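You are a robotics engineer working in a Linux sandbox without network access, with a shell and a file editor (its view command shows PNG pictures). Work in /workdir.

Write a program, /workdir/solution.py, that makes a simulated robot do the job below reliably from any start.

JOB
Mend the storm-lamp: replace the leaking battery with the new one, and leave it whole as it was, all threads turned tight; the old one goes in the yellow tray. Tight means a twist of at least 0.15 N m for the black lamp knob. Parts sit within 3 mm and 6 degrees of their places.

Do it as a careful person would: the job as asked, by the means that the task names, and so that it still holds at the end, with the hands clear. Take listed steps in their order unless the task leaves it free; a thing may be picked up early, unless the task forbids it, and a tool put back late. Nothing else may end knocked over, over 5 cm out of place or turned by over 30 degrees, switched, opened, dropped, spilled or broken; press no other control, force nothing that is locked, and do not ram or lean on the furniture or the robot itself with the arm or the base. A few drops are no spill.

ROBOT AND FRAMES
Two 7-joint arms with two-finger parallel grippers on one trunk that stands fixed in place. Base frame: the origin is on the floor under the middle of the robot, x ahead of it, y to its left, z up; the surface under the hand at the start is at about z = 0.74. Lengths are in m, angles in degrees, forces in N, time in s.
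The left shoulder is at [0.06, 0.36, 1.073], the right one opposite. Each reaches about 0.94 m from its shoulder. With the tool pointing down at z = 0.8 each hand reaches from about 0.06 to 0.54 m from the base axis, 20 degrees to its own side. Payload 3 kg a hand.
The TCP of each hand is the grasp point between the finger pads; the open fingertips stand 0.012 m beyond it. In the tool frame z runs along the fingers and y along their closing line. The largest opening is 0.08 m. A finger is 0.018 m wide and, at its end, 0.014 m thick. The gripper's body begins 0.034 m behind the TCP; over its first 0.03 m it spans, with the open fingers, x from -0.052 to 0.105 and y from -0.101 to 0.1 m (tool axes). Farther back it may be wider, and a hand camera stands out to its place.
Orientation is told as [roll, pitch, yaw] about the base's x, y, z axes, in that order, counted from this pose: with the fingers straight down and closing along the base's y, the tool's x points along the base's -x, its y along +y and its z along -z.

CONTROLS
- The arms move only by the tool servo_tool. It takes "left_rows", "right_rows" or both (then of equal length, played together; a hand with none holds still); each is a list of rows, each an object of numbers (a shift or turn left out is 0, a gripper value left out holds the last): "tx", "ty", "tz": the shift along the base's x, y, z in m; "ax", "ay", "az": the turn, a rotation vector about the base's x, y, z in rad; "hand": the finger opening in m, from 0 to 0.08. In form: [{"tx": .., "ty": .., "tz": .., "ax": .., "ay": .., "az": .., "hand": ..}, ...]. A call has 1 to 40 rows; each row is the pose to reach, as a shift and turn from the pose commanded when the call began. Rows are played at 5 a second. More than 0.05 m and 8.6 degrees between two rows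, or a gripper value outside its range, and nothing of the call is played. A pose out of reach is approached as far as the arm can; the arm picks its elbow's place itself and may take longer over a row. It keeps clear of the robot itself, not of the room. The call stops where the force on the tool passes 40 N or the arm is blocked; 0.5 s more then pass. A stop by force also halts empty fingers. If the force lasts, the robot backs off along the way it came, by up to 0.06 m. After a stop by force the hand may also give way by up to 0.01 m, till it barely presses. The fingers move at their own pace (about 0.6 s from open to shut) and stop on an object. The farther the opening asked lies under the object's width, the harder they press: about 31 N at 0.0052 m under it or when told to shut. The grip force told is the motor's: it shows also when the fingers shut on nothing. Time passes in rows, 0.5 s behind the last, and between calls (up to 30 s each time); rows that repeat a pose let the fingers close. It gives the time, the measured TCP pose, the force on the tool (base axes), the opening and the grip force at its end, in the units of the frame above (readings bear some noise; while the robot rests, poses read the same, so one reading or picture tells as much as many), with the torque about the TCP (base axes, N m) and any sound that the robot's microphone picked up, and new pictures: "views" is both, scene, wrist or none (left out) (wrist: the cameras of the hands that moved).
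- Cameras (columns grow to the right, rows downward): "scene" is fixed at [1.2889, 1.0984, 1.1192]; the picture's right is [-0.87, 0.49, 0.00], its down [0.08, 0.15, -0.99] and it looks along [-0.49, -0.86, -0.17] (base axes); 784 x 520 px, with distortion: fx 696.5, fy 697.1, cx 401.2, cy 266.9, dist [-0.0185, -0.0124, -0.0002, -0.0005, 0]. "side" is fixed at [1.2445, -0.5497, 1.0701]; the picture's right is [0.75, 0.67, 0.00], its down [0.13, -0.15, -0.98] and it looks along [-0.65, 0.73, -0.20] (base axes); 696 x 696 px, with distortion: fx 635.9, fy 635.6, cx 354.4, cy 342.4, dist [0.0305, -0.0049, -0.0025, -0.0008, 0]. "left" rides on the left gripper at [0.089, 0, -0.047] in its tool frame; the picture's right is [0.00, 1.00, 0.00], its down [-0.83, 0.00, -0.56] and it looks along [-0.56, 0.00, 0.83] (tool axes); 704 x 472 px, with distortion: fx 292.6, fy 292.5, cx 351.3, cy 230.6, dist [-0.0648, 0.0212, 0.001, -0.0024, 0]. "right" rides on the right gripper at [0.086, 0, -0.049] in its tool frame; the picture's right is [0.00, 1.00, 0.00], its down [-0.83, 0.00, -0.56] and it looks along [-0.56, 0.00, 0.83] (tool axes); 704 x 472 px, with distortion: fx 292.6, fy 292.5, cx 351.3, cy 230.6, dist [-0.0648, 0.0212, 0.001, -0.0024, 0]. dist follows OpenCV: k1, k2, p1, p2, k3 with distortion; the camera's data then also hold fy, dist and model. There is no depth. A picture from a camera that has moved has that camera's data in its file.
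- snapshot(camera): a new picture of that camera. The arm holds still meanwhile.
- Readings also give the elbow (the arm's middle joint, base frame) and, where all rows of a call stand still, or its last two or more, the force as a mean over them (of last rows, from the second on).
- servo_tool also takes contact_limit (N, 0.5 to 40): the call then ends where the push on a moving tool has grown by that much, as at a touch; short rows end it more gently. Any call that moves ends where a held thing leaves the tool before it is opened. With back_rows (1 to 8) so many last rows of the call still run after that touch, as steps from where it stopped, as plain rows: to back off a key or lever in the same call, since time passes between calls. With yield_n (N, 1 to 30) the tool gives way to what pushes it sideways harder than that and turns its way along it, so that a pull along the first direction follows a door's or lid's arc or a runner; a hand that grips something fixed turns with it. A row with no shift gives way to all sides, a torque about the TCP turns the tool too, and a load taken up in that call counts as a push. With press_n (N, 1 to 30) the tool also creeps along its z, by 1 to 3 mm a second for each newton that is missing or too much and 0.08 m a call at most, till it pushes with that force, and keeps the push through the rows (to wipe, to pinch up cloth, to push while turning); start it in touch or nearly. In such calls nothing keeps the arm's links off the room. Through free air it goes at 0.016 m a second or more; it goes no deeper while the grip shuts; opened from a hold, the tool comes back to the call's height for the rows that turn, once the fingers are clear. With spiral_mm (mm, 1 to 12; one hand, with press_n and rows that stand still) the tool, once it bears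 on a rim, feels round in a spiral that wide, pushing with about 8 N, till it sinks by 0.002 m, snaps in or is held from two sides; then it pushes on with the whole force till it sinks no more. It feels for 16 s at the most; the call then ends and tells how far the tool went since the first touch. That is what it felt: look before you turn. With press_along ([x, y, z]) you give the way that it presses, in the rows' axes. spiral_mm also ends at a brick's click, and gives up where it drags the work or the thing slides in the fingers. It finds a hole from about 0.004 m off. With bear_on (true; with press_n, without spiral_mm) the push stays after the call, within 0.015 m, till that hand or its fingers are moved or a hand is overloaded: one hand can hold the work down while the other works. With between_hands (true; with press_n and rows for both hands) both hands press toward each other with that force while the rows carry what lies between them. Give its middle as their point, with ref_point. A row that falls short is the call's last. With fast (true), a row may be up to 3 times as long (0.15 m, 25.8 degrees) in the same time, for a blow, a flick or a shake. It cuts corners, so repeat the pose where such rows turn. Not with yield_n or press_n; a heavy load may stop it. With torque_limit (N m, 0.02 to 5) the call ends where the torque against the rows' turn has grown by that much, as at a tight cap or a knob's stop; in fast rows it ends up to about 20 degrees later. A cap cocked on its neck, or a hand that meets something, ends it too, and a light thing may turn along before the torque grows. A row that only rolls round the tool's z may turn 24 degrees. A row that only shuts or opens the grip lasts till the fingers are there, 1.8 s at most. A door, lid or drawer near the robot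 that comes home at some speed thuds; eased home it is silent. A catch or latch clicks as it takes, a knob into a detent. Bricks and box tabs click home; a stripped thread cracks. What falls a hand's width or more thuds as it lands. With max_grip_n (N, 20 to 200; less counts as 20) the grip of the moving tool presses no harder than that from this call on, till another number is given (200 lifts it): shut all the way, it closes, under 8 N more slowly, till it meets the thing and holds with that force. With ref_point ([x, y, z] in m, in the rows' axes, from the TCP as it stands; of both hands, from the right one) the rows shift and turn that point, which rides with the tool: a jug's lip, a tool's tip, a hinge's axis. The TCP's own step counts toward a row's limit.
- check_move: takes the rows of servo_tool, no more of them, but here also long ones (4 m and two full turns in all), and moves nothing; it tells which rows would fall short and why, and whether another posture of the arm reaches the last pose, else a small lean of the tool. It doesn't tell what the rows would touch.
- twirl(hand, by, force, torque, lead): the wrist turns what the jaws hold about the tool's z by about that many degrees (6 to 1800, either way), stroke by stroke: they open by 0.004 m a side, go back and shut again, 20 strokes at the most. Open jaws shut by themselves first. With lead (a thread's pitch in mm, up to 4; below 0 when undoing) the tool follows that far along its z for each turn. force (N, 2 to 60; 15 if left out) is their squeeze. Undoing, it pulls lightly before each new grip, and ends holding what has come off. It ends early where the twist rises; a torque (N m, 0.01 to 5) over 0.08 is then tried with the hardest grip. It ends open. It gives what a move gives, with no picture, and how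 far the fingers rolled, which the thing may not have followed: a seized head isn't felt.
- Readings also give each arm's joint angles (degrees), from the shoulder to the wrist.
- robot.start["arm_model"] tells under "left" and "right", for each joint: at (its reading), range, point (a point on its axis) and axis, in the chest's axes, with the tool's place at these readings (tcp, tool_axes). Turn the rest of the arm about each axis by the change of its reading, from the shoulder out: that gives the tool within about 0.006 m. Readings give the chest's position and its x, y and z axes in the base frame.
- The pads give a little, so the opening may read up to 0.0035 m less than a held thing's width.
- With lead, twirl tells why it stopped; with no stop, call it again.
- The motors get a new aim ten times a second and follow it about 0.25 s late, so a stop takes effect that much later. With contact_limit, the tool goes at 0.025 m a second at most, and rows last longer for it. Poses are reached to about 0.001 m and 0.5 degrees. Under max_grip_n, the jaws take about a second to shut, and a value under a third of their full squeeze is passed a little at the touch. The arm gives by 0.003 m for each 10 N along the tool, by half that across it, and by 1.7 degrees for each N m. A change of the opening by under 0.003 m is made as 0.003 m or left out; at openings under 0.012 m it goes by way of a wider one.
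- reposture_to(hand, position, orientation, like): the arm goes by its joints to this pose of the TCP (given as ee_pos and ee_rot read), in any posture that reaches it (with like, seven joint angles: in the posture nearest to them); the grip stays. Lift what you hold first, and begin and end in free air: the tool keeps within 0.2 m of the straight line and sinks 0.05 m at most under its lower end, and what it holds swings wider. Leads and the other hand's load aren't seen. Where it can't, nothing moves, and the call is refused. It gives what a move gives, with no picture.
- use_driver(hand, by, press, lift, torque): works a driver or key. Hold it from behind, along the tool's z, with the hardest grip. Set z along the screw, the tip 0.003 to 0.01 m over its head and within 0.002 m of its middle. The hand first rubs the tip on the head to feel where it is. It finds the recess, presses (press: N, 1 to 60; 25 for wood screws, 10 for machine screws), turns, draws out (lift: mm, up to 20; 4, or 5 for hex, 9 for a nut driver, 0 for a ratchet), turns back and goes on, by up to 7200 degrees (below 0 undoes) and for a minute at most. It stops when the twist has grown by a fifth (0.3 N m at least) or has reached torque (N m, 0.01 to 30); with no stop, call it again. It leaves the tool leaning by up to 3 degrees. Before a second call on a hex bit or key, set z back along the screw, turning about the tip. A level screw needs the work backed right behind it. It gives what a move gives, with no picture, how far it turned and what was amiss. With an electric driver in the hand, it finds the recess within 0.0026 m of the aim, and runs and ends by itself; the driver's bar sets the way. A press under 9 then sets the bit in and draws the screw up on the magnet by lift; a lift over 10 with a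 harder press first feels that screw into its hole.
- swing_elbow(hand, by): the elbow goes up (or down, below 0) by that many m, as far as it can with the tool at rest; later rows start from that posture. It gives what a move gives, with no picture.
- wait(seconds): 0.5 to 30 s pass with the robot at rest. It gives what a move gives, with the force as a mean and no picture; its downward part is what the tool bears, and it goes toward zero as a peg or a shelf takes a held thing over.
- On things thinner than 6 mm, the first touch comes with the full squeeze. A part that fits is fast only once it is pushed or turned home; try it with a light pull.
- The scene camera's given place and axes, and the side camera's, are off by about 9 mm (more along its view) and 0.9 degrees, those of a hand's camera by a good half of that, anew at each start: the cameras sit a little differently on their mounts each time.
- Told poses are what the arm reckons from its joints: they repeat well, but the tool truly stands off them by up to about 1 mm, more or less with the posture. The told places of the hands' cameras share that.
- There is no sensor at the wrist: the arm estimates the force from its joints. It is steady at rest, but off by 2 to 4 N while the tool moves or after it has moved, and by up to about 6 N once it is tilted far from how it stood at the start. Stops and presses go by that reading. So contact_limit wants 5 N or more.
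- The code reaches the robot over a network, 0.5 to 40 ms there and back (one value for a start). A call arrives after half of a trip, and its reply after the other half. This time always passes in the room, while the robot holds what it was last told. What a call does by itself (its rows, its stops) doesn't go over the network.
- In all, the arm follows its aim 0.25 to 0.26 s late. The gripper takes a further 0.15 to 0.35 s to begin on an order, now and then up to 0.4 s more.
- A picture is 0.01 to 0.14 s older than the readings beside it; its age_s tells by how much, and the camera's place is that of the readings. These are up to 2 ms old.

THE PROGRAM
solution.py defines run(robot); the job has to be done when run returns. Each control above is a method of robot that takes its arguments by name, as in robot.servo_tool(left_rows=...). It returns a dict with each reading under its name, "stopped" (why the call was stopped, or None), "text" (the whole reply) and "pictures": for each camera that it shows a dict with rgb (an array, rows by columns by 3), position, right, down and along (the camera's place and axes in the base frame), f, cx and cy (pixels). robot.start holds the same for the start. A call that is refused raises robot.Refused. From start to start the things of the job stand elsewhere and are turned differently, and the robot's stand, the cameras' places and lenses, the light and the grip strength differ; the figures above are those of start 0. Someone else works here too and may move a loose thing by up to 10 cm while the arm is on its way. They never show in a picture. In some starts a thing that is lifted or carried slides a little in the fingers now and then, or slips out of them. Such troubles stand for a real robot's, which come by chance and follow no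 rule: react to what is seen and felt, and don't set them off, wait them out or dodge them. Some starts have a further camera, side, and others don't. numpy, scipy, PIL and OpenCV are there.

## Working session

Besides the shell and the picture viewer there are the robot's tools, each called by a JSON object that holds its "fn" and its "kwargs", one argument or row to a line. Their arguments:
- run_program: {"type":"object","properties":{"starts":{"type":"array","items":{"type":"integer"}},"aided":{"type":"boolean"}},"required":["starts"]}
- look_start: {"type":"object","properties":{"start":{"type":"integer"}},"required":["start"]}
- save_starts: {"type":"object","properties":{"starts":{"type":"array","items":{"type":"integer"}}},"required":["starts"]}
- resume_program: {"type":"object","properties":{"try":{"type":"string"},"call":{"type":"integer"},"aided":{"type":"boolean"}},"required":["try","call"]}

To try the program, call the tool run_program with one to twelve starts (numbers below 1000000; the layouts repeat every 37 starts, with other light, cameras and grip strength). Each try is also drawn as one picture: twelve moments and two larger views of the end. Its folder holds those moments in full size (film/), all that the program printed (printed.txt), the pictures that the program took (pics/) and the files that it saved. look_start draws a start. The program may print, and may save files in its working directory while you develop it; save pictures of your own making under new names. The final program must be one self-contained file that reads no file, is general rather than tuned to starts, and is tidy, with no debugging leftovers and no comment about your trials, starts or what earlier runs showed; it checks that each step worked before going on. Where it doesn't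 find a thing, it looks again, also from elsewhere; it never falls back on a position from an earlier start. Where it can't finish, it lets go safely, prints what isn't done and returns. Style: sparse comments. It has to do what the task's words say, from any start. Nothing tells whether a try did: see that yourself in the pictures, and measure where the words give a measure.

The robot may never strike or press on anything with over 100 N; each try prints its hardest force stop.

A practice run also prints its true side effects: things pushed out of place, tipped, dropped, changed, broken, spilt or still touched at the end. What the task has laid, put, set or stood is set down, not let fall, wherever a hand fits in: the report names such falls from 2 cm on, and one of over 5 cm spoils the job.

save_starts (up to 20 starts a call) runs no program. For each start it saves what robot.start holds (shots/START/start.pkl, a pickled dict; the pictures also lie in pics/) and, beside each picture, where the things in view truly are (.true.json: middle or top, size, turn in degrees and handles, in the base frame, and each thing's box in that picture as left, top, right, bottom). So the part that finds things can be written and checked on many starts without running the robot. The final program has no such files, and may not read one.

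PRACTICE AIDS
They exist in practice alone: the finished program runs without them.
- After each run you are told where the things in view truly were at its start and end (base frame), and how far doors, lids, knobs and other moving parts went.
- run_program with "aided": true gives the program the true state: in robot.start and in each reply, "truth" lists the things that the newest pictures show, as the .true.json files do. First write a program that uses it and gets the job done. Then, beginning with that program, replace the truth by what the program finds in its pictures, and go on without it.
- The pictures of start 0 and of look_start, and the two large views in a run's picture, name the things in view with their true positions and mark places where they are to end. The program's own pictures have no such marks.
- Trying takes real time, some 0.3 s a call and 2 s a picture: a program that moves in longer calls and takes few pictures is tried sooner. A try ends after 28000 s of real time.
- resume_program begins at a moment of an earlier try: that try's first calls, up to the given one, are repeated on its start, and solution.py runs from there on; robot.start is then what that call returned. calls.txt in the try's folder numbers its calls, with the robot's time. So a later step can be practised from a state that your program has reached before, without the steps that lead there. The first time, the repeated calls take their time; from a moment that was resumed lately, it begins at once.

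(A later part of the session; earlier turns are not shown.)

```bash
cd /workdir; cat src/10_geometry.py src/20_model.py src/30_arm.py
```

```text
"""Mend the storm-lamp: strip it, swap the battery, rebuild it and tighten the knob."""
import itertools
from collections import namedtuple
from contextlib import suppress
from functools import partial

import cv2
import numpy as np
from scipy import ndimage
from scipy.spatial import ConvexHull
from scipy.spatial.transform import Rotation

TABLE = 0.74
UP = np.array([0.0, 0.0, 1.0])
DOWN = np.diag([-1.0, 1.0, -1.0])


class Trouble(Exception):
    """A step could not be done. If a thing is given, it has to be found and stood somewhere else first."""

    def __init__(self, text, body=None):
        super().__init__(text)
        self.body = body


# ---------------------------------------------------------------- geometry

def rot(axis, degrees):
    angle = np.radians(np.asarray(degrees, float))
    i, j = {"x": (1, 2), "y": (2, 0), "z": (0, 1)}[axis]
    R = np.zeros(angle.shape + (3, 3))
    R[..., 3 - i - j, 3 - i - j] = 1
    R[..., i, i] = R[..., j, j] = np.cos(angle)
    R[..., j, i] = np.sin(angle)
    R[..., i, j] = -np.sin(angle)
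    return R


def rotvec(R):
    return Rotation.from_matrix(R).as_rotvec()


def rotmat(vector):
    return Rotation.from_rotvec(vector).as_matrix()


def pose(position=(0, 0, 0), R=None):
    T = np.eye(4)
    T[:3, 3] = position
    if R is not None:
        T[:3, :3] = R
    return T


def inverse(T):
    return np.linalg.inv(T)


def apply(T, points):
    return points @ T[:3, :3].T + T[:3, 3]


def shifted(T, by):
    return pose(T[:3, 3] + by, T[:3, :3])


def raised(T, by):
    return shifted(T, by * UP)


def turned(T, degrees):
    return pose(T[:3, 3], rot("z", degrees) @ T[:3, :3])


def upright(x, y, yaw=0.0, z=TABLE):
    return pose((x, y, z), rot("z", yaw))


def tool(yaw, lean=0.0):
    """Tool orientation; with a positive lean the camera is on the hand's upper side."""
    return rot("z", yaw) @ rot("y", lean) @ DOWN


def heading(T):
    return np.degrees(np.arctan2(-T[0, 1], T[1, 1]))


def lean_of(T):
    return np.degrees(np.arctan2(T[2, 0], -T[2, 2]))


def tilt(T):
    return np.degrees(np.arccos(np.clip(T[2, 2], -1, 1)))


def wrap(degrees):
    return (degrees + 180) % 360 - 180


def norm(v):
    return np.sqrt(np.sum(np.square(v), -1))


def unit(v):
    return v / np.maximum(norm(v), 1e-12)[..., None]


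def apart(A, B):
    return norm(A[:3, 3] - B[:3, 3])


def askew(A, B):
    return np.degrees(norm(rotvec(A[:3, :3].T @ B[:3, :3])))


def between(A, B, step, degrees, turn=None):
    """Poses from A (left out) to B; turn chooses the way round about the vertical."""
    if turn is None:
        turn = wrap(heading(B) - heading(A))
    swing = rotvec(rot("z", -turn) @ B[:3, :3] @ A[:3, :3].T)
    count = int(np.ceil(max(apart(A, B) / step, (abs(turn) + np.degrees(norm(swing))) / degrees, 1e-9)))
    return [pose(A[:3, 3] + t * (B[:3, 3] - A[:3, 3]), rot("z", t * turn) @ rotmat(t * swing) @ A[:3, :3])
            for t in np.arange(1, count + 1) / count]


def circle(count):
    angle = np.arange(count) * 2 * np.pi / count
    return np.stack([np.cos(angle), np.sin(angle), 0 * angle], -1)


def level_grid(low, high, cell, z):
    xs, ys = (np.arange(a, b + cell / 2, cell) for a, b in zip(low, high))
    return np.stack(np.meshgrid(xs, ys, [z], indexing="ij"), -1)[:, :, 0]


def extrude(across, along):
    return np.hypot(np.maximum(across, 0), np.maximum(along, 0)) + np.minimum(np.maximum(across, along), 0)


# ---------------------------------------------------------------- the things on the table
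# Each shape has its origin in the middle of its foot.

def block(half_x, half_y, low, high, x=0.0, y=0.0):
    return np.array([(x + i * half_x, y + j * half_y, z) for z in (low, high)
                     for i, j in ((1, 1), (-1, 1), (-1, -1), (1, -1))])


def loop(corners):
    return list(zip(corners, np.roll(corners, -1, 0)))


class Shape:
    """Convex pieces, which hide and obstruct, and the rims, walls and straight edges that a camera sees.

    marks: the heights of its plainest level edges. core: the radius within which edges have another colour.
    spots: where it is printed red. falls: how it may be turned after a fall.
    """

    def __init__(self, colour, profile=(), rims=(), pieces=(), edges=(), marks=(), core=0.0, spots=(), falls=()):
        self.colour, self.core = colour, core
        self.rims, self.edges, self.marks, self.spots = rims, edges, marks, spots
        self.drums = [(max(r0, r1), z0, z1) for (r0, z0), (r1, z1) in zip(profile, profile[1:]) if z1 > z0]
        self.walls = [(a, b) for a, b in zip(profile, profile[1:]) if abs(b[0] - a[0]) < 0.3 * (b[1] - a[1])]
        self.boxes = [(p.min(0), p.max(0)) for p in pieces]
        cones = [np.vstack([circle(24) * r0 + z0 * UP, circle(24) * r1 + z1 * UP])
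                 for (r0, z0), (r1, z1) in zip(profile, profile[1:]) if z1 > z0]
        self.planes = [np.unique(ConvexHull(p).equations.round(6), axis=0) for p in cones + list(pieces)]
        skin = [circle(int(5 + 240 * r * k)) * r * k + z * UP for r, low, high in self.drums for k in (1, 0.5)
                for z in np.linspace(low, high, 2 + int((high - low) / 0.04))[:1 if k < 1 else None]]
        skin += [np.array(list(itertools.product(*np.linspace(low, high, 3).T))) for low, high in self.boxes]
        self.skin = np.vstack(skin)
        self.corners = np.vstack(cones + list(pieces))
        self.radius, self.height = norm(self.skin[:, :2]).max(), self.skin[:, 2].max()
        self.rests = [self.lying(R) for R in (np.eye(3), *falls)]

    def lying(self, R):
        """The pose in which it lies on z = 0, turned by R."""
        return pose(-np.min(self.corners @ R[2]) * UP, R)

    def half_turn(self, axis):
        """A turn by 180 degrees about its middle."""
        middle = pose(self.height / 2 * UP)
        return middle @ pose(R=rot(axis, 180)) @ inverse(middle)

    def distance(self, p):
        found = [extrude(np.hypot(p[..., 0], p[..., 1]) - r, abs(p[..., 2] - (low + high) / 2) - (high - low) / 2)
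                 for r, low, high in self.drums]
        for low, high in self.boxes:
            out = np.abs(p - (low + high) / 2) - (high - low) / 2
            found.append(extrude(extrude(out[..., 0], out[..., 1]), out[..., 2]))
        return np.min(found, 0)

    def outline(self, eye, spacing):
        """Points on the edges as seen from the eye, each with its direction and a point inside the edge."""
        found = []
        for r, z in self.rims:
            ring = circle(int(np.clip(2 * np.pi * r / spacing, 10, 90)))
            found.append((ring * r + z * UP, np.cross(UP, ring), 0 * ring + z * UP))
        lines = [(a, b, inner) for inner, edges in self.edges for a, b in edges]
        for (r0, z0), (r1, z1) in self.walls:
            graze = (r0 + (r1 - r0) * (eye[2] - z0) / (z1 - z0)) / (norm(eye[:2]) + 1e-9)
            for side in (1, -1) if abs(graze) < 0.8 else ():
                out = rot("z", np.degrees(np.arctan2(eye[1], eye[0]) + side * np.arccos(graze)))[:, 0]
                lines.append((r0 * out + z0 * UP, r1 * out + z1 * UP, (z0 + z1) / 2 * UP))
        for a, b, inner in lines:
            seen = norm(np.cross(b - a, unit(eye - (a + b) / 2)))
            if seen > 0.25 * norm(b - a):
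                count = int(np.clip(seen / spacing, 1, 30))
                points = a + (0.08 + 0.84 * (np.arange(count)[:, None] + 0.5) / count) * (b - a)
                found.append((points, 0 * points + unit(b - a), 0 * points + inner))
        return [np.vstack(column) for column in zip(*found)]

    def level_edges(self, rest, spacing):
        """Points and directions of the edges to look for from above when it lies so, and the level of each."""
        eye = apply(inverse(rest), 10 * UP)
        points, along, _ = self.outline(eye, spacing)
        along, levels = along @ rest[:3, :3].T, apply(rest, points)[:, 2]
        if tilt(rest) < 1:
            keep = np.isclose(points[:, 2:], self.marks).any(1)
        else:
            keep = ~np.any([blocked(planes, points, eye, -0.0004) for planes in self.planes], 0)
            levels = np.round(levels / 0.006) * 0.006
        keep &= abs(along[:, 2]) < 0.5
        return apply(rest, points[keep]), along[keep], levels[keep].round(4)


class Leaflet(Shape):
    HALF_WIDTH = 0.21
    SECTION = np.array([(-0.0965, 0), (0.0965, 0), (0.056, 0.265)])
    RED_PRINT = [(-0.154, 0.04), (0.054, 0.04), (0.13, 0.04), (0.184, 0.04), (-0.051, 0.018), (-0.154, 0.097),
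                 (0.054, 0.097), (0.157, 0.097), (0.054, 0.19), (0.157, 0.175)]

    def __init__(self):
        corners = np.array([(x, y, z) for x in (self.HALF_WIDTH, -self.HALF_WIDTH) for y, z in self.SECTION])
        face = corners[[0, 2, 5, 3]]
        foot, slope = self.SECTION[0], unit(self.SECTION[2] - self.SECTION[0])
        disc = np.array([(0.157 + x, *(foot + (0.065 + y) * slope)) for x, y, _ in 0.047 * circle(16)])
        super().__init__(None, pieces=[corners], edges=[(face.mean(0), loop(face)), (disc.mean(0), loop(disc))],
                         marks=(0, 0.265), spots=[(x, *(foot + up * slope)) for x, up in self.RED_PRINT])

    def distance(self, p):
        edges, inside = [], True
        for a, b in loop(self.SECTION):
            e, d = b - a, p[..., 1:] - a
            edges.append(norm(d - np.clip(d @ e / (e @ e), 0, 1)[..., None] * e))
            inside = inside & (e[0] * d[..., 1] > e[1] * d[..., 0])
        return extrude(np.where(inside, -1, 1) * np.min(edges, 0), abs(p[..., 0]) - self.HALF_WIDTH)


def box_shape(colour, half_x, half_y, height, falls=()):
    c = block(half_x, half_y, 0, height)
    return Shape(colour, pieces=[c], edges=[(c.mean(0), loop(c[:4]) + loop(c[4:]) + list(zip(c[:4], c[4:])))],
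                 marks=(height,), falls=falls)


def tray_shape(half_x, half_y, height, corner):
    walls = [block(0.002, half_y, 0, height, x=side * (half_x - 0.002)) for side in (1, -1)]
    walls += [block(half_x, 0.002, 0, height, y=side * (half_y - 0.002)) for side in (1, -1)]
    edges = [(c.mean(0), [(a + corner * unit(b - a), b - corner * unit(b - a)) for a, b in loop(c)])
             for c in np.split(block(half_x, half_y, 0, height), 2)]
    return Shape("yellow", pieces=walls + [block(half_x, half_y, 0, TRAY_FLOOR)], edges=edges, marks=(height,))


ROD_TOP, PITCH, THREAD = 0.182, 0.001, 0.006
TRAY_FLOOR = 0.004
SHAPES = {
    "base": Shape("dark", [(0.0587, 0), (0.0587, 0.018), (0.054, 0.026), (0.003, 0.026), (0.003, ROD_TOP)],
                  rims=[(0.0587, 0.001), (0.0587, 0.018), (0.0472, 0.033), (0.003, ROD_TOP)],
                  marks=(0.018,), core=0.005),
    "pocket": box_shape("dark", 0.015, 0.022, 0.008),
    "housing": Shape("red", [(0.055, 0), (0.0547, 0.0372), (0.051, 0.0415), (0.012, 0.0415), (0.012, 0.1)],
                     rims=[(0.055, 0), (0.0547, 0.0372), (0.0254, 0.0415), (0.012, 0.1), (0.0036, 0.1)],
                     marks=(0.0372,), core=0.027, falls=rot("y", [90, 124])),
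    "globe": Shape(None, [(0.029, 0), (0.029, 0.075)],
                   rims=[(0.029, 0), (0.0275, 0), (0.029, 0.075), (0.0275, 0.075)], marks=(0, 0.075),
                   falls=rot("y", [90])),
    "hood": Shape("red", [(0.025, 0), (0.025, 0.007), (0.047, 0.007), (0.047, 0.0093), (0.0149, 0.02),
                          (0.0149, 0.0346)],
                  rims=[(0.047, 0.0093), (0.0149, 0.0346), (0.0034, 0.0346)], marks=(0.0093,), core=0.005,
                  falls=rot("y", [142, 180])),
    "knob": Shape("dark", [(0.009, 0), (0.009, 0.0125), (0.0138, 0.0125), (0.0138, 0.0224), (0.004, 0.025)],
                  rims=[(0.009, 0), (0.0138, 0.0125), (0.0138, 0.0224)], marks=(0.0125, 0.0224),
                  falls=rot("y", [69, 90, 180])),
    "old battery": box_shape(None, 0.013, 0.02, 0.034, (rot("x", 90), rot("y", 90))),
    "new battery": box_shape("blue", 0.013, 0.02, 0.034, (rot("x", 90), rot("y", 90))),
    "board": box_shape("wood", 0.06, 0.04, 0.008),
    "tray": tray_shape(0.058, 0.0435, 0.022, 0.008),
    "leaflet": Leaflet(),
}
# Where each part sits in the whole lamp, from the foot of the base.
SEATS = {"housing": pose(0.026 * UP), "globe": pose(0.068 * UP), "hood": pose(0.136 * UP), "knob": pose(0.171 * UP)}
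POCKET = pose((0.024, 0, 0.026))


class Body:
    def __init__(self, name, T):
        self.name, self.pose, self.shape = name, T, SHAPES[name]

    @property
    def xy(self):
        return self.pose[:2, 3].copy()

    @property
    def foot(self):
        return apply(self.pose, self.shape.corners)[:, 2].min()

    def local(self, points):
        return (points - self.pose[:3, 3]) @ self.pose[:3, :3]

    def distance(self, points):
        return self.shape.distance(self.local(points))


def blocked(planes, points, eye, margin):
    """Which points a convex piece, grown by the margin, hides from the eye."""
    at = points @ planes[:, :3].T + planes[:, 3] - margin
    rate = (eye - points) @ planes[:, :3].T
    t = -at / np.where(abs(rate) < 1e-12, 1e-12, rate)
    return np.where(rate < 0, t, 0).max(-1, initial=0) < np.where(rate >= 0, t, 1).min(-1, initial=1)


class World:
    """The known things, and maps of the table: each cell's bare room, and its distance from the edge and from heaps."""
    LOW, HIGH, CELL = np.array([0.2, -0.8]), np.array([1.1, 0.8]), 0.01

    def __init__(self):
        self.bodies = {}
        self.floor = TABLE + 0.29
        self.room = self.inland = self.heaps = None

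    def others(self, *names):
        return [body for body in self.bodies.values() if body.name not in names]

    def distance(self, points, skip=()):
        """Distance from the points to the nearest obstacle that is not named in skip."""
        found = [body.distance(points) for body in self.others(*skip)]
        found.append(np.full(points.shape[:-1], 1.0) if "table" in skip else points[..., 2] - self.floor)
        if self.heaps is not None:
            cells = np.moveaxis(points - np.r_[self.LOW, TABLE], -1, 0) / self.CELL
            found.append(ndimage.map_coordinates(self.heaps, cells, order=1, cval=1.0))
        return np.min(found, 0)

    def free_spots(self, body, reserved=()):
        """Bare places for a thing, each with a cost for a tight fit, a near edge and taking up reserved space."""
        spots = level_grid(self.LOW, self.HIGH, self.CELL, TABLE)[::2, ::2].reshape(-1, 3)
        room = np.min([self.room[::2, ::2].ravel()]
                      + [self.distance(spots + z * UP, ("table", body.name)) for z in (0.004, body.shape.height)], 0)
        room -= body.shape.radius if tilt(body.pose) < 45 else norm(body.shape.corners).max()
        cost = np.exp(-room / 0.02) + np.exp(-self.inland[::2, ::2].ravel() / 0.07)
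        spots, cost = spots[room > 0.012], cost[room > 0.012]
        if len(reserved):
            cost += 1.5 * np.any(body.shape.distance(reserved[:, :3] - spots[:, None]) < reserved[:, 3], -1)
        return spots, cost

    def shun(self, point):
        """Put nothing down near this point any more."""
< truncated lines 357-429 >
... tcp, rotvec(T[:3, :3] @ F[6].swapaxes(1, 2))])
            q = q + np.degrees(J @ np.linalg.solve(J.swapaxes(1, 2) @ J + 1e-6 * np.eye(6), miss[..., None]))[..., 0]
        return q, norm(miss) < 0.002

    @staticmethod
    def slack(q):
        return np.minimum(q - LIMITS[:, 0], LIMITS[:, 1] - q).min(-1)

    def spheres(self, q):
        F, elbow, wrist, _ = self.chain(q)
        links = zip((self.shoulder, elbow, wrist, wrist), F[2:6], LINK_SPHERES)
        centres = [np.expand_dims(origin, -2) + (s[:, :3] * self.mirror) @ R.swapaxes(-1, -2) for origin, R, s in links]
        return np.concatenate(centres, -2), np.concatenate(LINK_SPHERES)[:, 3]


class Arm:
    def __init__(self, robot, side, world):
        self.robot, self.side, self.world = robot, side, world
        self.kin = Kinematics(side, robot.start["chest position"])
        self.outward = 1 if side == "left" else -1
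        self.home = pose(self.kin.shoulder * [1, 1, 0] + rot("z", REST_ANGLE * self.outward) @ (0.35, 0, 1.22), tool(0))
        self.ease = min(self.kin.solve(self.home), key=lambda q: abs(q[2]) + abs(q[4]))
        self.mount, self.doubt = np.eye(4), 0.006
        self.held, self.grip, self.in_hand, self.held_width = None, None, None, 0.0
        self.touching = False
        self.read(robot.start)

    def read(self, reply):
        R = Rotation.from_euler("xyz", reply[self.side + "_ee_rot"], degrees=True).as_matrix() @ DOWN
        self.pose = pose(reply[self.side + "_ee_pos"], R)
        self.q = np.array(reply[self.side + "_joint angles"], float)
        self.opening = reply[self.side + "_opening"]
        self.force = np.array(reply[self.side + "_force"])
        self.torque = np.array(reply[self.side + "_wrist_torque"])
        if self.held:
            self.held.pose = self.pose @ self.in_hand
            if self.opening < 0.55 * self.held_width or "left the tool" in (reply["stopped"] or ""):
                body, self.held = self.held, None
                body.pose = upright(*body.xy, heading(body.pose))
                raise Trouble(f"the {body.name} slipped out of the fingers", body)
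        return reply["stopped"]

    # ---- clearance

    def hand_spheres(self, opening=None, load=True):
        half = (self.opening if opening is None else opening) / 2
        fingers = [(0, side * (half + y), z, r) for side in (1, -1)
                   for y, z, r in ((0.007, 0.002, 0.011), (0.012, -0.018, 0.016))]
        spheres = np.vstack([HAND_SPHERES, fingers])
        if self.held and load:
            skin = apply(self.in_hand, self.held.shape.skin)
            spheres = np.vstack([spheres, np.column_stack([skin, np.full(len(skin), 0.003)])])
        return spheres

    def distance(self, points, skip=()):
        """Distance to the things, and to the room that the other arm takes up at rest."""
        out, aside, z = np.moveaxis((points * self.kin.mirror - self.kin.shoulder * [1, -1, 0] * self.kin.mirror)
                                    @ rot("z", REST_ANGLE), -1, 0)
        other = extrude(-aside - 0.13, np.minimum(out - 0.13, np.maximum(out - 0.47, 1.17 - z)))
        return np.minimum(other, self.world.distance(points, (*skip, self.held.name) if self.held else skip))

    def hand_gap(self, T, skip=(), opening=None):
        """The hand's clearance at T; at work, with things to skip, it need only stay off the table."""
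        spheres = self.hand_spheres(opening, load=not skip)
        centres = apply(T, spheres[:, :3])
        if np.min(centres[:, 2] - spheres[:, 3]) < TABLE + 0.002:
            return 0.0
        return np.min(self.distance(centres, skip) - spheres[:, 3])

    def link_gap(self, q):
        centres, radii = self.kin.spheres(q)
        return np.min(self.distance(centres) - radii, -1) - 0.005

    def risk(self, q, hand_gap, least=LEAST_GAP):
        """How poor postures q are: near things, near a joint's limit or with a low elbow."""
        gap = np.minimum(self.link_gap(q), hand_gap)
        slack = self.kin.slack(q)
        cost = (np.exp(-np.maximum(gap, -0.05) / 0.012) + 0.6 * np.exp(-np.maximum(slack, 0) / 7)
                + 6 * np.maximum(1.3 - self.kin.chain(q)[1][..., 2], 0) ** 2)
        return np.where((gap > least) & (slack > 4), cost, np.inf)

    def rate(self, line, skip=(), opening=None, step=5.0):
        """The postures at line[0], and for each its worst risk as the servo runs along the line."""
        start = q = self.kin.solve(line[0], step)
        if not (len(q) and len(self.kin.solve(line[-1], step)) and self.hand_gap(line[-1], skip, opening) >= LEAST_GAP):
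            return q[:0], np.zeros(0)
        worst = self.risk(q, self.hand_gap(line[0], opening=opening))
        for A, B in zip(line, line[1:]):
            for T in between(A, B, 0.05, 30):
                fine = np.isfinite(worst)
                start, q, worst = start[fine], q[fine], worst[fine]
                if len(q):
                    q, reached = self.kin.follow(q, T)
                    worst = np.maximum(worst, np.where(reached, self.risk(q, self.hand_gap(T, skip, opening)), np.inf))
        fine = np.isfinite(worst)
        return start[fine], worst[fine]

    def cost(self, line, skip=(), opening=None):
        return self.rate(line, skip, opening, 10.0)[1].min(initial=np.inf)

    # ---- moves through free air

    def corridors(self, goal):
        """Candidate tool paths to the goal, the plainest first."""
        start, shortest = self.pose, wrap(heading(goal) - heading(self.pose))
        top = max(start[2, 3], goal[2, 3])
        across = unit(np.cross(UP, goal[:3, 3] - start[:3, 3] + 1e-6))
        detours = itertools.product((0, 0.03, 0.07, 0.12, 0.18, 0.25, 0.32), (0, 0.05, 0.12), (0, 0.12, -0.12))
        for extra, rise, pull, swerve in sorted((0.3 * (d[0] + 1.5 * d[1] + abs(d[2])), *d) for d in detours):
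            if rise and top + rise > 1.25:
                continue
            a, b = (shifted(T, (top + rise - T[2, 3]) * UP + swerve * across
                            + pull * unit((self.kin.shoulder - T[:3, 3]) * [1, 1, 0])) for T in (start, goal))
            for turn in (turn for turn in shortest + np.array([0, 360, -360]) if abs(turn) < 420):
                yield between(start, a, 0.035, 12) + between(a, b, 0.035, 12, turn) + between(b, goal, 0.035, 12), extra

    def thread(self, path, ends, end_risk, least):
        """The cheapest run of postures along a tool path that ends in one of the given postures."""
        gaps = []
        for T in path[:-1]:
            gaps.append(self.hand_gap(T))
            if gaps[-1] <= least:
                return np.inf, None
        layers, total, worst = [(self.q[None], None)], np.zeros(1), np.zeros(1)
        for i, T in enumerate(path):
            last = i == len(path) - 1
            q = ends if last else self.kin.solve(T)
            if not len(q):
                return np.inf, None
            risk = end_risk if last else self.risk(q, gaps[i], least)
            before = layers[-1][0]
            jump = (np.abs(q[:, None] - before) * [0.15, 1, 0.15, 1, 0.7, 1, 1]).max(-1)
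            jump += 200 * norm(self.kin.chain(q)[1][:, None] - self.kin.chain(before)[1])
            cost = total + np.where(jump < 45, (jump / 60) ** 2, np.inf)
            link = cost.argmin(1)
            total, worst = cost.min(1) + risk * (12 if last else 1), np.maximum(worst[link], risk)
            if not np.isfinite(total).any():
                return np.inf, None
            layers.append((q, link))
        index = total.argmin()
        score, postures = worst[index], []
        for q, link in layers[:0:-1]:
            postures.insert(0, q[index])
            index = link[index]
        return score, postures

    def swing(self, goal):
        """For a straight move of the joints: its clearance, and whether the tool keeps near a straight way too."""
        t = np.linspace(0, 1, 3 + int(np.abs(goal - self.q).max() / 2))[:, None]
        q = self.q + t * (goal - self.q)
        F, _, _, tcp = self.kin.chain(q)
        spheres = self.hand_spheres()
        centres = tcp[:, None] + spheres[:, :3] @ F[6].swapaxes(1, 2)
        sway = norm(F[6][:, 2] - (F[6][0, 2] + t * (F[6][-1, 2] - F[6][0, 2]))).max()
        stray = norm(tcp - (tcp[0] + t * (tcp[-1] - tcp[0]))).max()
        return (min(np.min(self.distance(centres) - spheres[:, 3]), self.link_gap(q).min()),
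                stray < 0.04 and (sway < 0.1 or not self.held))

    def unwind(self):
        """Leave a posture from which no corridor leads on, by the joints alone, for a plain one high up."""
        places = (self.home[:3, 3], np.r_[self.pose[:2, 3], 1.1], (0.6, 0.1 * self.outward, 1.15))
        goals = np.vstack([self.kin.solve(pose(p, tool(yaw)), 30) for p in places for yaw in range(0, 360, 60)])
        goals = goals[self.risk(goals, 1.0) < 0.3]
        goal = max(goals, key=lambda q: min(self.swing(q)[0], 0.03) - 1e-5 * norm(q - self.q))
        if self.swing(goal)[0] > LEAST_GAP:
            for q in np.linspace(self.q, goal, 2 + int(np.abs(goal - self.q).max() / 25))[1:]:
                F, _, _, tcp = self.kin.chain(q)
                self.reposture(pose(tcp, F[6]), q)

    def route(self, goal, ends, end_risk):
        """The best run of poses and postures to the goal with their clearances, if there is one."""
        gap_now = min(self.hand_gap(self.pose), self.link_gap(self.q))
        good = max(end_risk.min(), np.exp(-max(gap_now, 0) / 0.012)) + 0.12
        best, route = np.inf, None
        for tried, (path, extra) in enumerate(self.corridors(goal)):
            score, postures = self.thread(path, ends, end_risk, min(LEAST_GAP, gap_now - 0.003))
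            if score + extra < best:
                gaps = [min(self.hand_gap(T), self.link_gap(q)) for T, q in zip(path, postures)]
                best, route = score + extra, (path, postures, [gap_now] + gaps)
            if best < good + extra + 0.005 * tried:
                break
        return route

    def travel(self, line, skip=(), opening=None):
        """Go to line[0], in a posture from which the servo can run along the rest of the line."""
        ends, end_risk = self.rate(line, skip, opening)
        if not len(ends):
            raise Trouble(f"the {self.side} arm can't reach {line[-1][:3, 3].round(2)}")
        route = self.route(line[0], ends, end_risk)
        if route is None:
            self.unwind()
            route = self.route(line[0], ends, end_risk)
        if route is None:
            raise Trouble(f"the {self.side} arm finds no clear way to {line[0][:3, 3].round(2)}")
        path, postures, gaps = route
        done = 0
        while done < len(path):
            for reach in range(len(path), done, -1):
                gap, straight = self.swing(postures[reach - 1])
                if straight and gap > min(0.035, min(gaps[done:reach + 1]) - 0.004):
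                    break
            self.reposture(path[reach - 1], postures[reach - 1])
            done = reach

    def reposture(self, T, q):
        angles = Rotation.from_matrix(T[:3, :3] @ DOWN).as_euler("xyz", degrees=True)
        try:
            stopped = self.read(self.robot.reposture_to(hand=self.side, position=T[:3, 3].tolist(),
                                                        orientation=angles.tolist(), like=q.tolist()))
        except self.robot.Refused:
            stopped = self.glide(T)
        if apart(self.pose, T) > 0.012:
            raise Trouble(f"the {self.side} arm was held up on its way ({stopped})")

    def rest(self):
        if apart(self.pose, self.home) > 0.02:
            self.travel([self.home])
        if np.abs(self.q - self.ease).max() > 20:
            self.reposture(self.home, self.ease)

    def eased(self, T):
        """T, or T leaning away from the shoulder if the arm is much more at ease so."""
        axis = unit(np.cross(T[:3, 3] - self.kin.shoulder, UP))
        options = {lean: pose(T[:3, 3], rotmat(np.radians(lean) * axis) @ T[:3, :3]) for lean in (0, 8, 16, 30)}
        return options[min(options, key=lambda lean: lean / 50 + self.cost([options[lean]]))]

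    # ---- straight moves

    def servo(self, rows, **options):
        try:
            return self.read(self.robot.servo_tool(**{self.side + "_rows": rows}, **options))
        except self.robot.Refused as refusal:
            raise Trouble(f"a move was refused ({refusal})") from refusal

    def glide(self, target, step=0.025, **options):
        rows = [np.r_[T[:3, 3] - self.pose[:3, 3], rotvec(T[:3, :3] @ self.pose[:3, :3].T)]
                for T in between(self.pose, target, max(step, apart(self.pose, target) / 39), 8)]
        return self.servo([dict(zip(("tx", "ty", "tz", "ax", "ay", "az"), row.tolist())) for row in rows], **options)

    def feel_way(self, target, step=0.005, limit=8):
        """Go straight to the target unless something is in the way; tell whether it got there."""
        for _ in range(3):
            start, way, before = self.pose, unit(target[:3, 3] - self.pose[:3, 3]), self.force
            stopped = self.glide(target, step, contact_limit=limit)
            self.touching = bool(stopped) and (before - self.force) @ way > limit / 2
            if self.touching or apart(self.pose, target) < 0.002 or apart(start, self.pose) < 0.001:
                break
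        return apart(self.pose, target) < 0.002

    def rise_to(self, z):
        if self.pose[2, 3] < z - 0.002:
            self.feel_way(raised(self.pose, z - self.pose[2, 3]), limit=12)

    def roll(self, degrees, step=20, **options):
        """Turn about the vertical; tell why it stopped, if it did."""
        step = step if abs(lean_of(self.pose)) < 3 else min(step, 8)
        calls = int(np.ceil(abs(degrees) / min(170, 38 * step)))
        for _ in range(calls):
            angles = np.linspace(0, degrees / calls, 1 + int(np.ceil(abs(degrees) / calls / step)))[1:].tolist()
            stopped = self.servo([{"az": a * np.pi / 180} for a in angles], **options)
            if stopped:
                return stopped
        return None

    def set_fingers(self, opening, **options):
        self.servo([{"hand": float(np.clip(opening, 0, 0.08))}] * 2, **options)

    def grasp(self, width, force=200):
        """Shut the fingers; tell whether they hold something of that width."""
        self.held_width = width
        self.set_fingers(0, max_grip_n=force)
        return abs(self.opening - width) < 0.004

    def hold(self, body, grip):
        self.held, self.grip, self.in_hand = body, grip, inverse(grip.pose)

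    def release(self):
        self.held = None
        self.set_fingers(self.opening + FINGER_ROOM)

    def back_off(self):
        """Open the empty hand and raise it over the things on the table."""
        self.set_fingers(max(self.opening, self.held_width + FINGER_ROOM))
        self.rise_to(TABLE + ROD_TOP + 0.03)

    def look(self):
        return View(self.robot.snapshot(camera=self.side)["pictures"][self.side], self)
```

```bash
cd /workdir; cat src/40_vision.py
```

```text
# ---------------------------------------------------------------- vision

def ramp(value, low, high):
    return np.clip((value - low) / (high - low), 0, 1)


def likeness(rgb, colour, light):
    """How well colours fit a thing's colour, from 0 to 1; light is the table's brightness."""
    r, g, b = np.moveaxis(rgb, -1, 0)
    total = r + g + b + 0.04
    hue = (g - b) / np.maximum(r - b, 1e-3)
    if colour == "red":
        return ramp((r - g) / total, 0.09, 0.16) * ramp(hue, 0.36, 0.24)
    if colour == "blue":
        return ramp((b - r) / total, 0.1, 0.2)
    if colour == "yellow":
        return ramp((g - b) / total, 0.14, 0.22) * ramp(hue, 0.58, 0.68)
    if colour == "wood":
        return ramp((r - b) / total, 0.09, 0.14) * ramp((r - b) / total, 0.36, 0.3) * ramp(hue, 0.4, 0.5)
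    if colour == "dark":
        return ramp(total / (3 * light), 0.62, 0.45) * ramp(np.ptp(rgb, axis=-1) / total, 0.2, 0.12)
    return np.ones_like(r)


MOUNT_SPREAD = np.array([0.004, 0.004, 0.009, 0.008, 0.008, 0.008])
FINGER = [ConvexHull(p).equations for p in (
    block(0.009, 0.007, -0.009, 0.012, y=0.007),
    np.vstack([block(0.009, 0.005, -0.009, -0.004, y=0.011), block(0.011, 0.009, -0.04, -0.034, y=0.024)]))]


class View:
    """A picture from a hand's camera."""

    def __init__(self, picture, arm):
        self.arm, self.tool, self.opening = arm, arm.pose, arm.opening
        self.rgb = cv2.GaussianBlur(np.asarray(picture["rgb"], np.float32) / 255, (0, 0), 0.6)
        axes = np.column_stack([picture["right"], picture["down"], picture["along"]])
        self.told = pose(picture["position"], rotmat(rotvec(axes)))
        self.focal = np.array([picture["f"], picture.get("fy", picture["f"])])
        self.centre = np.array([picture["cx"], picture["cy"]])
        self.lens = picture.get("dist", [0] * 5)
        self.light = np.percentile(self.rgb[::8, ::8].mean(-1), 75)

    @property
    def camera(self):
        return self.told @ self.arm.mount

    def project(self, points):
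        """Pixels of the points, and which of them lie in the picture."""
        c = apply(inverse(self.camera), points)
        x, y = np.moveaxis(np.clip(c[..., :2] / np.maximum(c[..., 2:], 1e-6), -2, 2), -1, 0)
        k1, k2, p1, p2, k3 = self.lens
        r2 = x * x + y * y
        gain = 1 + r2 * (k1 + r2 * (k2 + r2 * k3))
        uv = np.stack([x * gain + 2 * p1 * x * y + p2 * (r2 + 2 * x * x),
                       y * gain + 2 * p2 * x * y + p1 * (r2 + 2 * y * y)], -1) * self.focal + self.centre
        size = np.array(self.rgb.shape[1::-1])
        return uv, (c[..., 2] > 0.02) & (r2 < 2.6) & np.all((uv > 4) & (uv < size - 5), -1)

    def sample(self, uv, image=None):
        image = self.rgb if image is None else image
        return cv2.remap(image, uv.astype(np.float32), None, cv2.INTER_LINEAR, borderMode=cv2.BORDER_REPLICATE)

    def clear(self, points, bodies, own=None):
        """Which points neither the fingers nor the bodies hide."""
        eye = self.camera[:3, 3]
        hidden = np.zeros(points.shape[:-1], bool)
        in_tool, eye_in_tool = apply(inverse(self.tool), points), apply(inverse(self.tool), eye)
        for side, planes in itertools.product((1, -1), FINGER):
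            p, e = (v * [1, side, 1] - [0, self.opening / 2, 0] for v in (in_tool, eye_in_tool))
            hidden |= blocked(planes, p, e, self.arm.doubt)
        for body in bodies:
            if body is not own or body.name != "globe":
                for planes in body.shape.planes:
                    hidden |= blocked(planes, body.local(points), body.local(eye), -0.0004 if body is own else 0.0007)
        return ~hidden

    def unobstructed(self, plane, scene):
        """For a level grid: where the line of sight runs down to the table without meeting anything known."""
        eye, coarse = self.camera[:3, 3], plane[1::3, 1::3]
        ends = eye + (coarse - eye) * (eye[2] - TABLE) / np.maximum(eye[2] - coarse[..., 2:], 0.01)
        clear = np.pad(self.clear(ends, scene).repeat(3, 0).repeat(3, 1), (0, 1), mode="edge")
        return clear[:plane.shape[0], :plane.shape[1]] & self.project(plane)[1]

    def flatten(self, plane, colour, scene):
        """The picture, or its likeness to a colour, laid on a level grid; and where that is in plain sight."""
        image = 0.3 * likeness(self.rgb, colour, self.light) if colour else self.rgb
        blur = 0.5 * norm(plane[1, 0] - plane[0, 0]) * self.focal[0] / max(self.camera[2, 3] - plane[0, 0, 2], 0.08)
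        flat = self.sample(self.project(plane)[0], cv2.GaussianBlur(image.astype(np.float32), (0, 0), blur))
        return np.atleast_3d(flat), self.unobstructed(plane, scene)

    def edges(self, body, others, reach):
        """For the body's visible edge points: their place, and the picture's edges within reach pixels across them."""
        eye = self.camera[:3, 3]
        points, along, inner = body.shape.outline(body.local(eye), 5 * norm(eye - body.pose[:3, 3]) / self.focal[0])
        points, along, inner = apply(body.pose, points), along @ body.pose[:3, :3].T, apply(body.pose, inner)
        uv, inside = self.project(points)
        keep = inside & self.clear(points, [body] + others, body)
        if not keep.any():
            return None
        points, along, inner, uv = points[keep], along[keep], inner[keep], uv[keep]
        tangent = unit(self.project(points + 1e-4 * along)[0] - uv)
        normal = tangent[:, ::-1] * [1, -1]
        outward = uv - self.project(points + 0.02 * (inner - points))[0]
        normal *= np.sign(np.sum(normal * outward, -1) + 1e-12)[:, None]
        steps = np.arange(-reach - 4, reach + 5)
        line = uv[:, None] + steps[:, None] * normal[:, None]
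        colours = np.mean([self.sample(line + k * tangent[:, None]) for k in (-1.6, 0, 1.6)], 0)
        slope = norm(colours[:, 2:] - colours[:, :-2]) / 2
        before, here, after = slope[:, 2:-4], slope[:, 3:-3], slope[:, 4:-2]
        place = steps[4:-4] + 0.5 * (before - after) / np.minimum(before - 2 * here + after, -1e-6)
        fits = likeness(colours, body.shape.colour, self.light)[:, 1:-7]
        fits[norm(body.local(points)[:, :2]) < body.shape.core] = 1
        weight = ((here > before) & (here >= after)) * here ** 2 / (here ** 2 + 0.02 ** 2) * (0.25 + 0.75 * fits)
        c = apply(inverse(self.camera), points)
        pull = np.column_stack([normal, -np.sum(normal * c[:, :2], -1) / c[:, 2]]) * self.focal[0] / c[:, 2:]
        return points, c, pull, np.clip(place, -reach - 1, reach + 1), weight


def twist(vector, about=np.zeros(3)):
    R = rotmat(vector[3:])
    return pose(about - R @ about + vector[:3], R)


def fit(bodies, views, scene, freedom, reach=14, axes=np.eye(3), calibrate=False):
    """Move the bodies as one till their edges lie on those in the views; tell how many points match, and their share.

    freedom: how far they may shift (m) along the axes and turn (degrees) about them.
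    calibrate: also correct the mount of the views' camera.
    """
    arm = views[0].arm
    spread = np.r_[freedom[:3], np.radians(freedom[3:]), MOUNT_SPREAD * calibrate]
    total = np.r_[np.zeros(6), arm.mount[:3, 3], rotvec(arm.mount[:3, :3])] / np.where(spread > 0, spread, np.inf)
    scene = [b for b in scene if b.name not in [own.name for own in bodies]] + bodies
    match = np.zeros(0)
    for span in sorted({reach, max(reach * 2 // 3, 3), max(reach // 3, 3), 3}, reverse=True) + [2]:
        middle = apply(bodies[0].pose, bodies[0].shape.height / 2 * UP)
        rows = []
        for view, body in itertools.product(views, bodies):
            found = view.edges(body, [b for b in scene if b is not body], span)
            if found:
                points, c, pull, place, weight = found
                world_pull = pull @ view.camera[:3, :3].T
                rows.append((np.hstack([world_pull @ axes, np.cross(points - middle, world_pull) @ axes,
                                        -pull, -np.cross(c, pull)]) * spread, place, weight))
        if not rows:
            return 0.0, 0.0
        J, place, weight = (np.vstack(column) for column in zip(*rows))
        step = np.zeros(12)
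        for width in np.geomspace(max(span / 2, 1), max(span / 4, 0.8), 8):
            vote = weight * np.exp(-0.5 * ((place - (J @ step)[:, None]) / width) ** 2)
            match = vote.sum(1)
            aim = (vote * place).sum(1) / np.maximum(match, 1e-9)
            trust = match / (match + 0.25) / (1.5 + 0.5 * width) ** 2
            step = np.linalg.solve(J.T @ (J * trust[:, None]) + np.eye(12), J.T @ (trust * aim) - total)
        total += step
        move = step * spread
        for body in bodies:
            body.pose = twist(np.r_[axes @ move[:3], axes @ move[3:6]], middle) @ body.pose
        arm.mount = arm.mount @ twist(move[6:])
    match = np.minimum(match / 0.6, 1)
    return match.sum(), match.mean()


def candidates(name, rest, views, scene, area, cell, count):
    """Likely poses in an area of a thing that lies as rest, from its level edges and red spots in flattened views."""
    shape = SHAPES[name]
    pad = int(norm(apply(rest, shape.corners)[:, :2]).max() / cell) + 2
    grid = level_grid(area[0] - pad * cell, area[1] + pad * cell, cell, 0)
    points, along, levels = shape.level_edges(rest, 1.5 * cell)
    template = []
    for z in np.unique(levels):
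        field = 0
        for view in views:
            flat, seen = view.flatten(grid + z * UP, shape.colour, scene)
            slope = np.gradient(flat, axis=0) + 1j * np.gradient(flat, axis=1)
            field = field + seen * (slope ** 2).sum(-1) / ((abs(slope) ** 2).sum(-1) + 0.025 ** 2)
        field = ndimage.gaussian_filter(field, 0.8)
        template += [(p, -field * (t[0] - 1j * t[1]) ** 2, 2) for p, t in zip(points[levels == z], along[levels == z])]
    for p in apply(rest, np.reshape(shape.spots, (-1, 3))):
        reds = [view.flatten(grid + p[2] * UP, "red", scene) for view in views]
        template.append((p, 20 * ndimage.gaussian_filter(sum(flat[..., 0] * seen for flat, seen in reds), 0.8), 0))
    span = 180 if shape.spots or shape.rims and name != "globe" else 90
    yaws = np.arange(-span, span, np.clip(90 * cell / shape.radius, 3, 12))
    yaws = [0] if shape.rims and abs(rest[2, 2]) > 0.99 else yaws
    scores = np.zeros((len(yaws), grid.shape[0] - 2 * pad, grid.shape[1] - 2 * pad))
    for (score, yaw), (p, field, folds) in itertools.product(zip(scores, yaws), template):
        i, j = pad + np.round((rot("z", yaw) @ p)[:2] / cell).astype(int)
        score += (field[i:i + score.shape[0], j:j + score.shape[1]] * np.exp(-1j * folds * np.radians(yaw))).real
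    highest = ndimage.maximum_filter(scores, 5, mode=("wrap", "nearest", "nearest"))
    peaks = np.argwhere((scores == highest) & (scores > 0))
    peaks = peaks[np.argsort(-scores[tuple(peaks.T)])[:count]]
    return [pose(grid[i + pad, j + pad], rot("z", yaws[k])) @ rest for k, i, j in peaks]


VOLTAGE_PRINT = [[(-3.8, -4.3), (-3.8, 4.1), (-8.5, -2), (-2.3, -2)], [(2, 4.1), (5, -4.3), (8.2, 4.1)]]


def print_match(battery, view):
    """How well the "4 V" on a battery's top matches, if it reads along the battery's x."""
    cell = 0.0005
    top = apply(battery.pose, level_grid((-0.013, -0.009), (0.013, 0.009), cell, battery.shape.height))
    uv, inside = view.project(top)
    if not np.all(inside & view.clear(top, [battery], battery)):
        return 0.0
    strokes = np.zeros((43, 27), np.float32)
    for line in VOLTAGE_PRINT:
        corners = np.round(np.array(line)[:, ::-1] / 1000 / cell + [13, 21]).astype(np.int32)
        cv2.polylines(strokes, [corners], False, 1, 2)
    strokes = cv2.GaussianBlur(strokes, (0, 0), 1.3)
    return cv2.matchTemplate(view.sample(uv)[..., 0].copy(), strokes, cv2.TM_CCOEFF_NORMED).max()


def plainness(view, scene):
    """For each pixel, whether it has the colour of the bare table."""
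    grid = level_grid((0.5, -0.5), (1.0, 0.5), 0.01, TABLE)
    usual = np.median(view.sample(view.project(grid)[0])[view.unobstructed(grid, scene)], 0)
    relative = cv2.GaussianBlur(view.rgb, (0, 0), 1) / usual
    level = relative.mean(-1)
    return ((np.ptp(relative, axis=-1) < 0.17 * level + 0.03) & (level > 0.42)).astype(np.uint8)


def map_table(world, views):
    """Find where the table is bare, and carve out the heaps of whatever else lies on it."""
    scene = list(world.bodies.values())
    grid = level_grid(world.LOW, world.HIGH, world.CELL, TABLE)
    masks = [plainness(view, scene) for view in views]

    def votes(z, grow):
        seen = np.array([view.unobstructed(grid + z * UP, scene) for view in views])
        plain = [view.sample(view.project(grid + z * UP)[0], cv2.erode(mask, np.ones((grow, grow), np.uint8)))
                 for view, mask in zip(views, masks)]
        return seen.sum(0), (seen * plain).sum(0)

    seen, plain = votes(0, 1)
    patches = ndimage.label(ndimage.binary_opening((plain >= 2) & (plain >= 0.6 * seen), iterations=2))[0]
    bare = patches == np.argmax(np.bincount(patches.ravel())[1:]) + 1
    hull = cv2.convexHull(np.argwhere(bare)[:, ::-1].astype(np.int32))
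    top = cv2.fillConvexPoly(np.zeros(bare.shape, np.uint8), hull, 1)
    known = np.min([body.distance(grid) for body in scene], 0) < 0.02
    layers = [ndimage.binary_erosion(top, iterations=2) & (seen >= 2) & (plain <= 0.2 * seen) & ~known]
    for z in np.arange(1, 30) * world.CELL:
        seen, plain = votes(z, 3) if layers[-1].any() else (0, 0)
        layers.append(ndimage.binary_opening(layers[-1] & (seen >= 1) & (plain == 0)))
    world.room = (ndimage.distance_transform_edt(bare) - 0.5) * world.CELL
    world.inland = ndimage.distance_transform_edt(top) * world.CELL
    world.heaps = (ndimage.distance_transform_edt(~np.stack(layers, -1)) - 1) * world.CELL if layers[1].any() else None
    world.floor = TABLE
```

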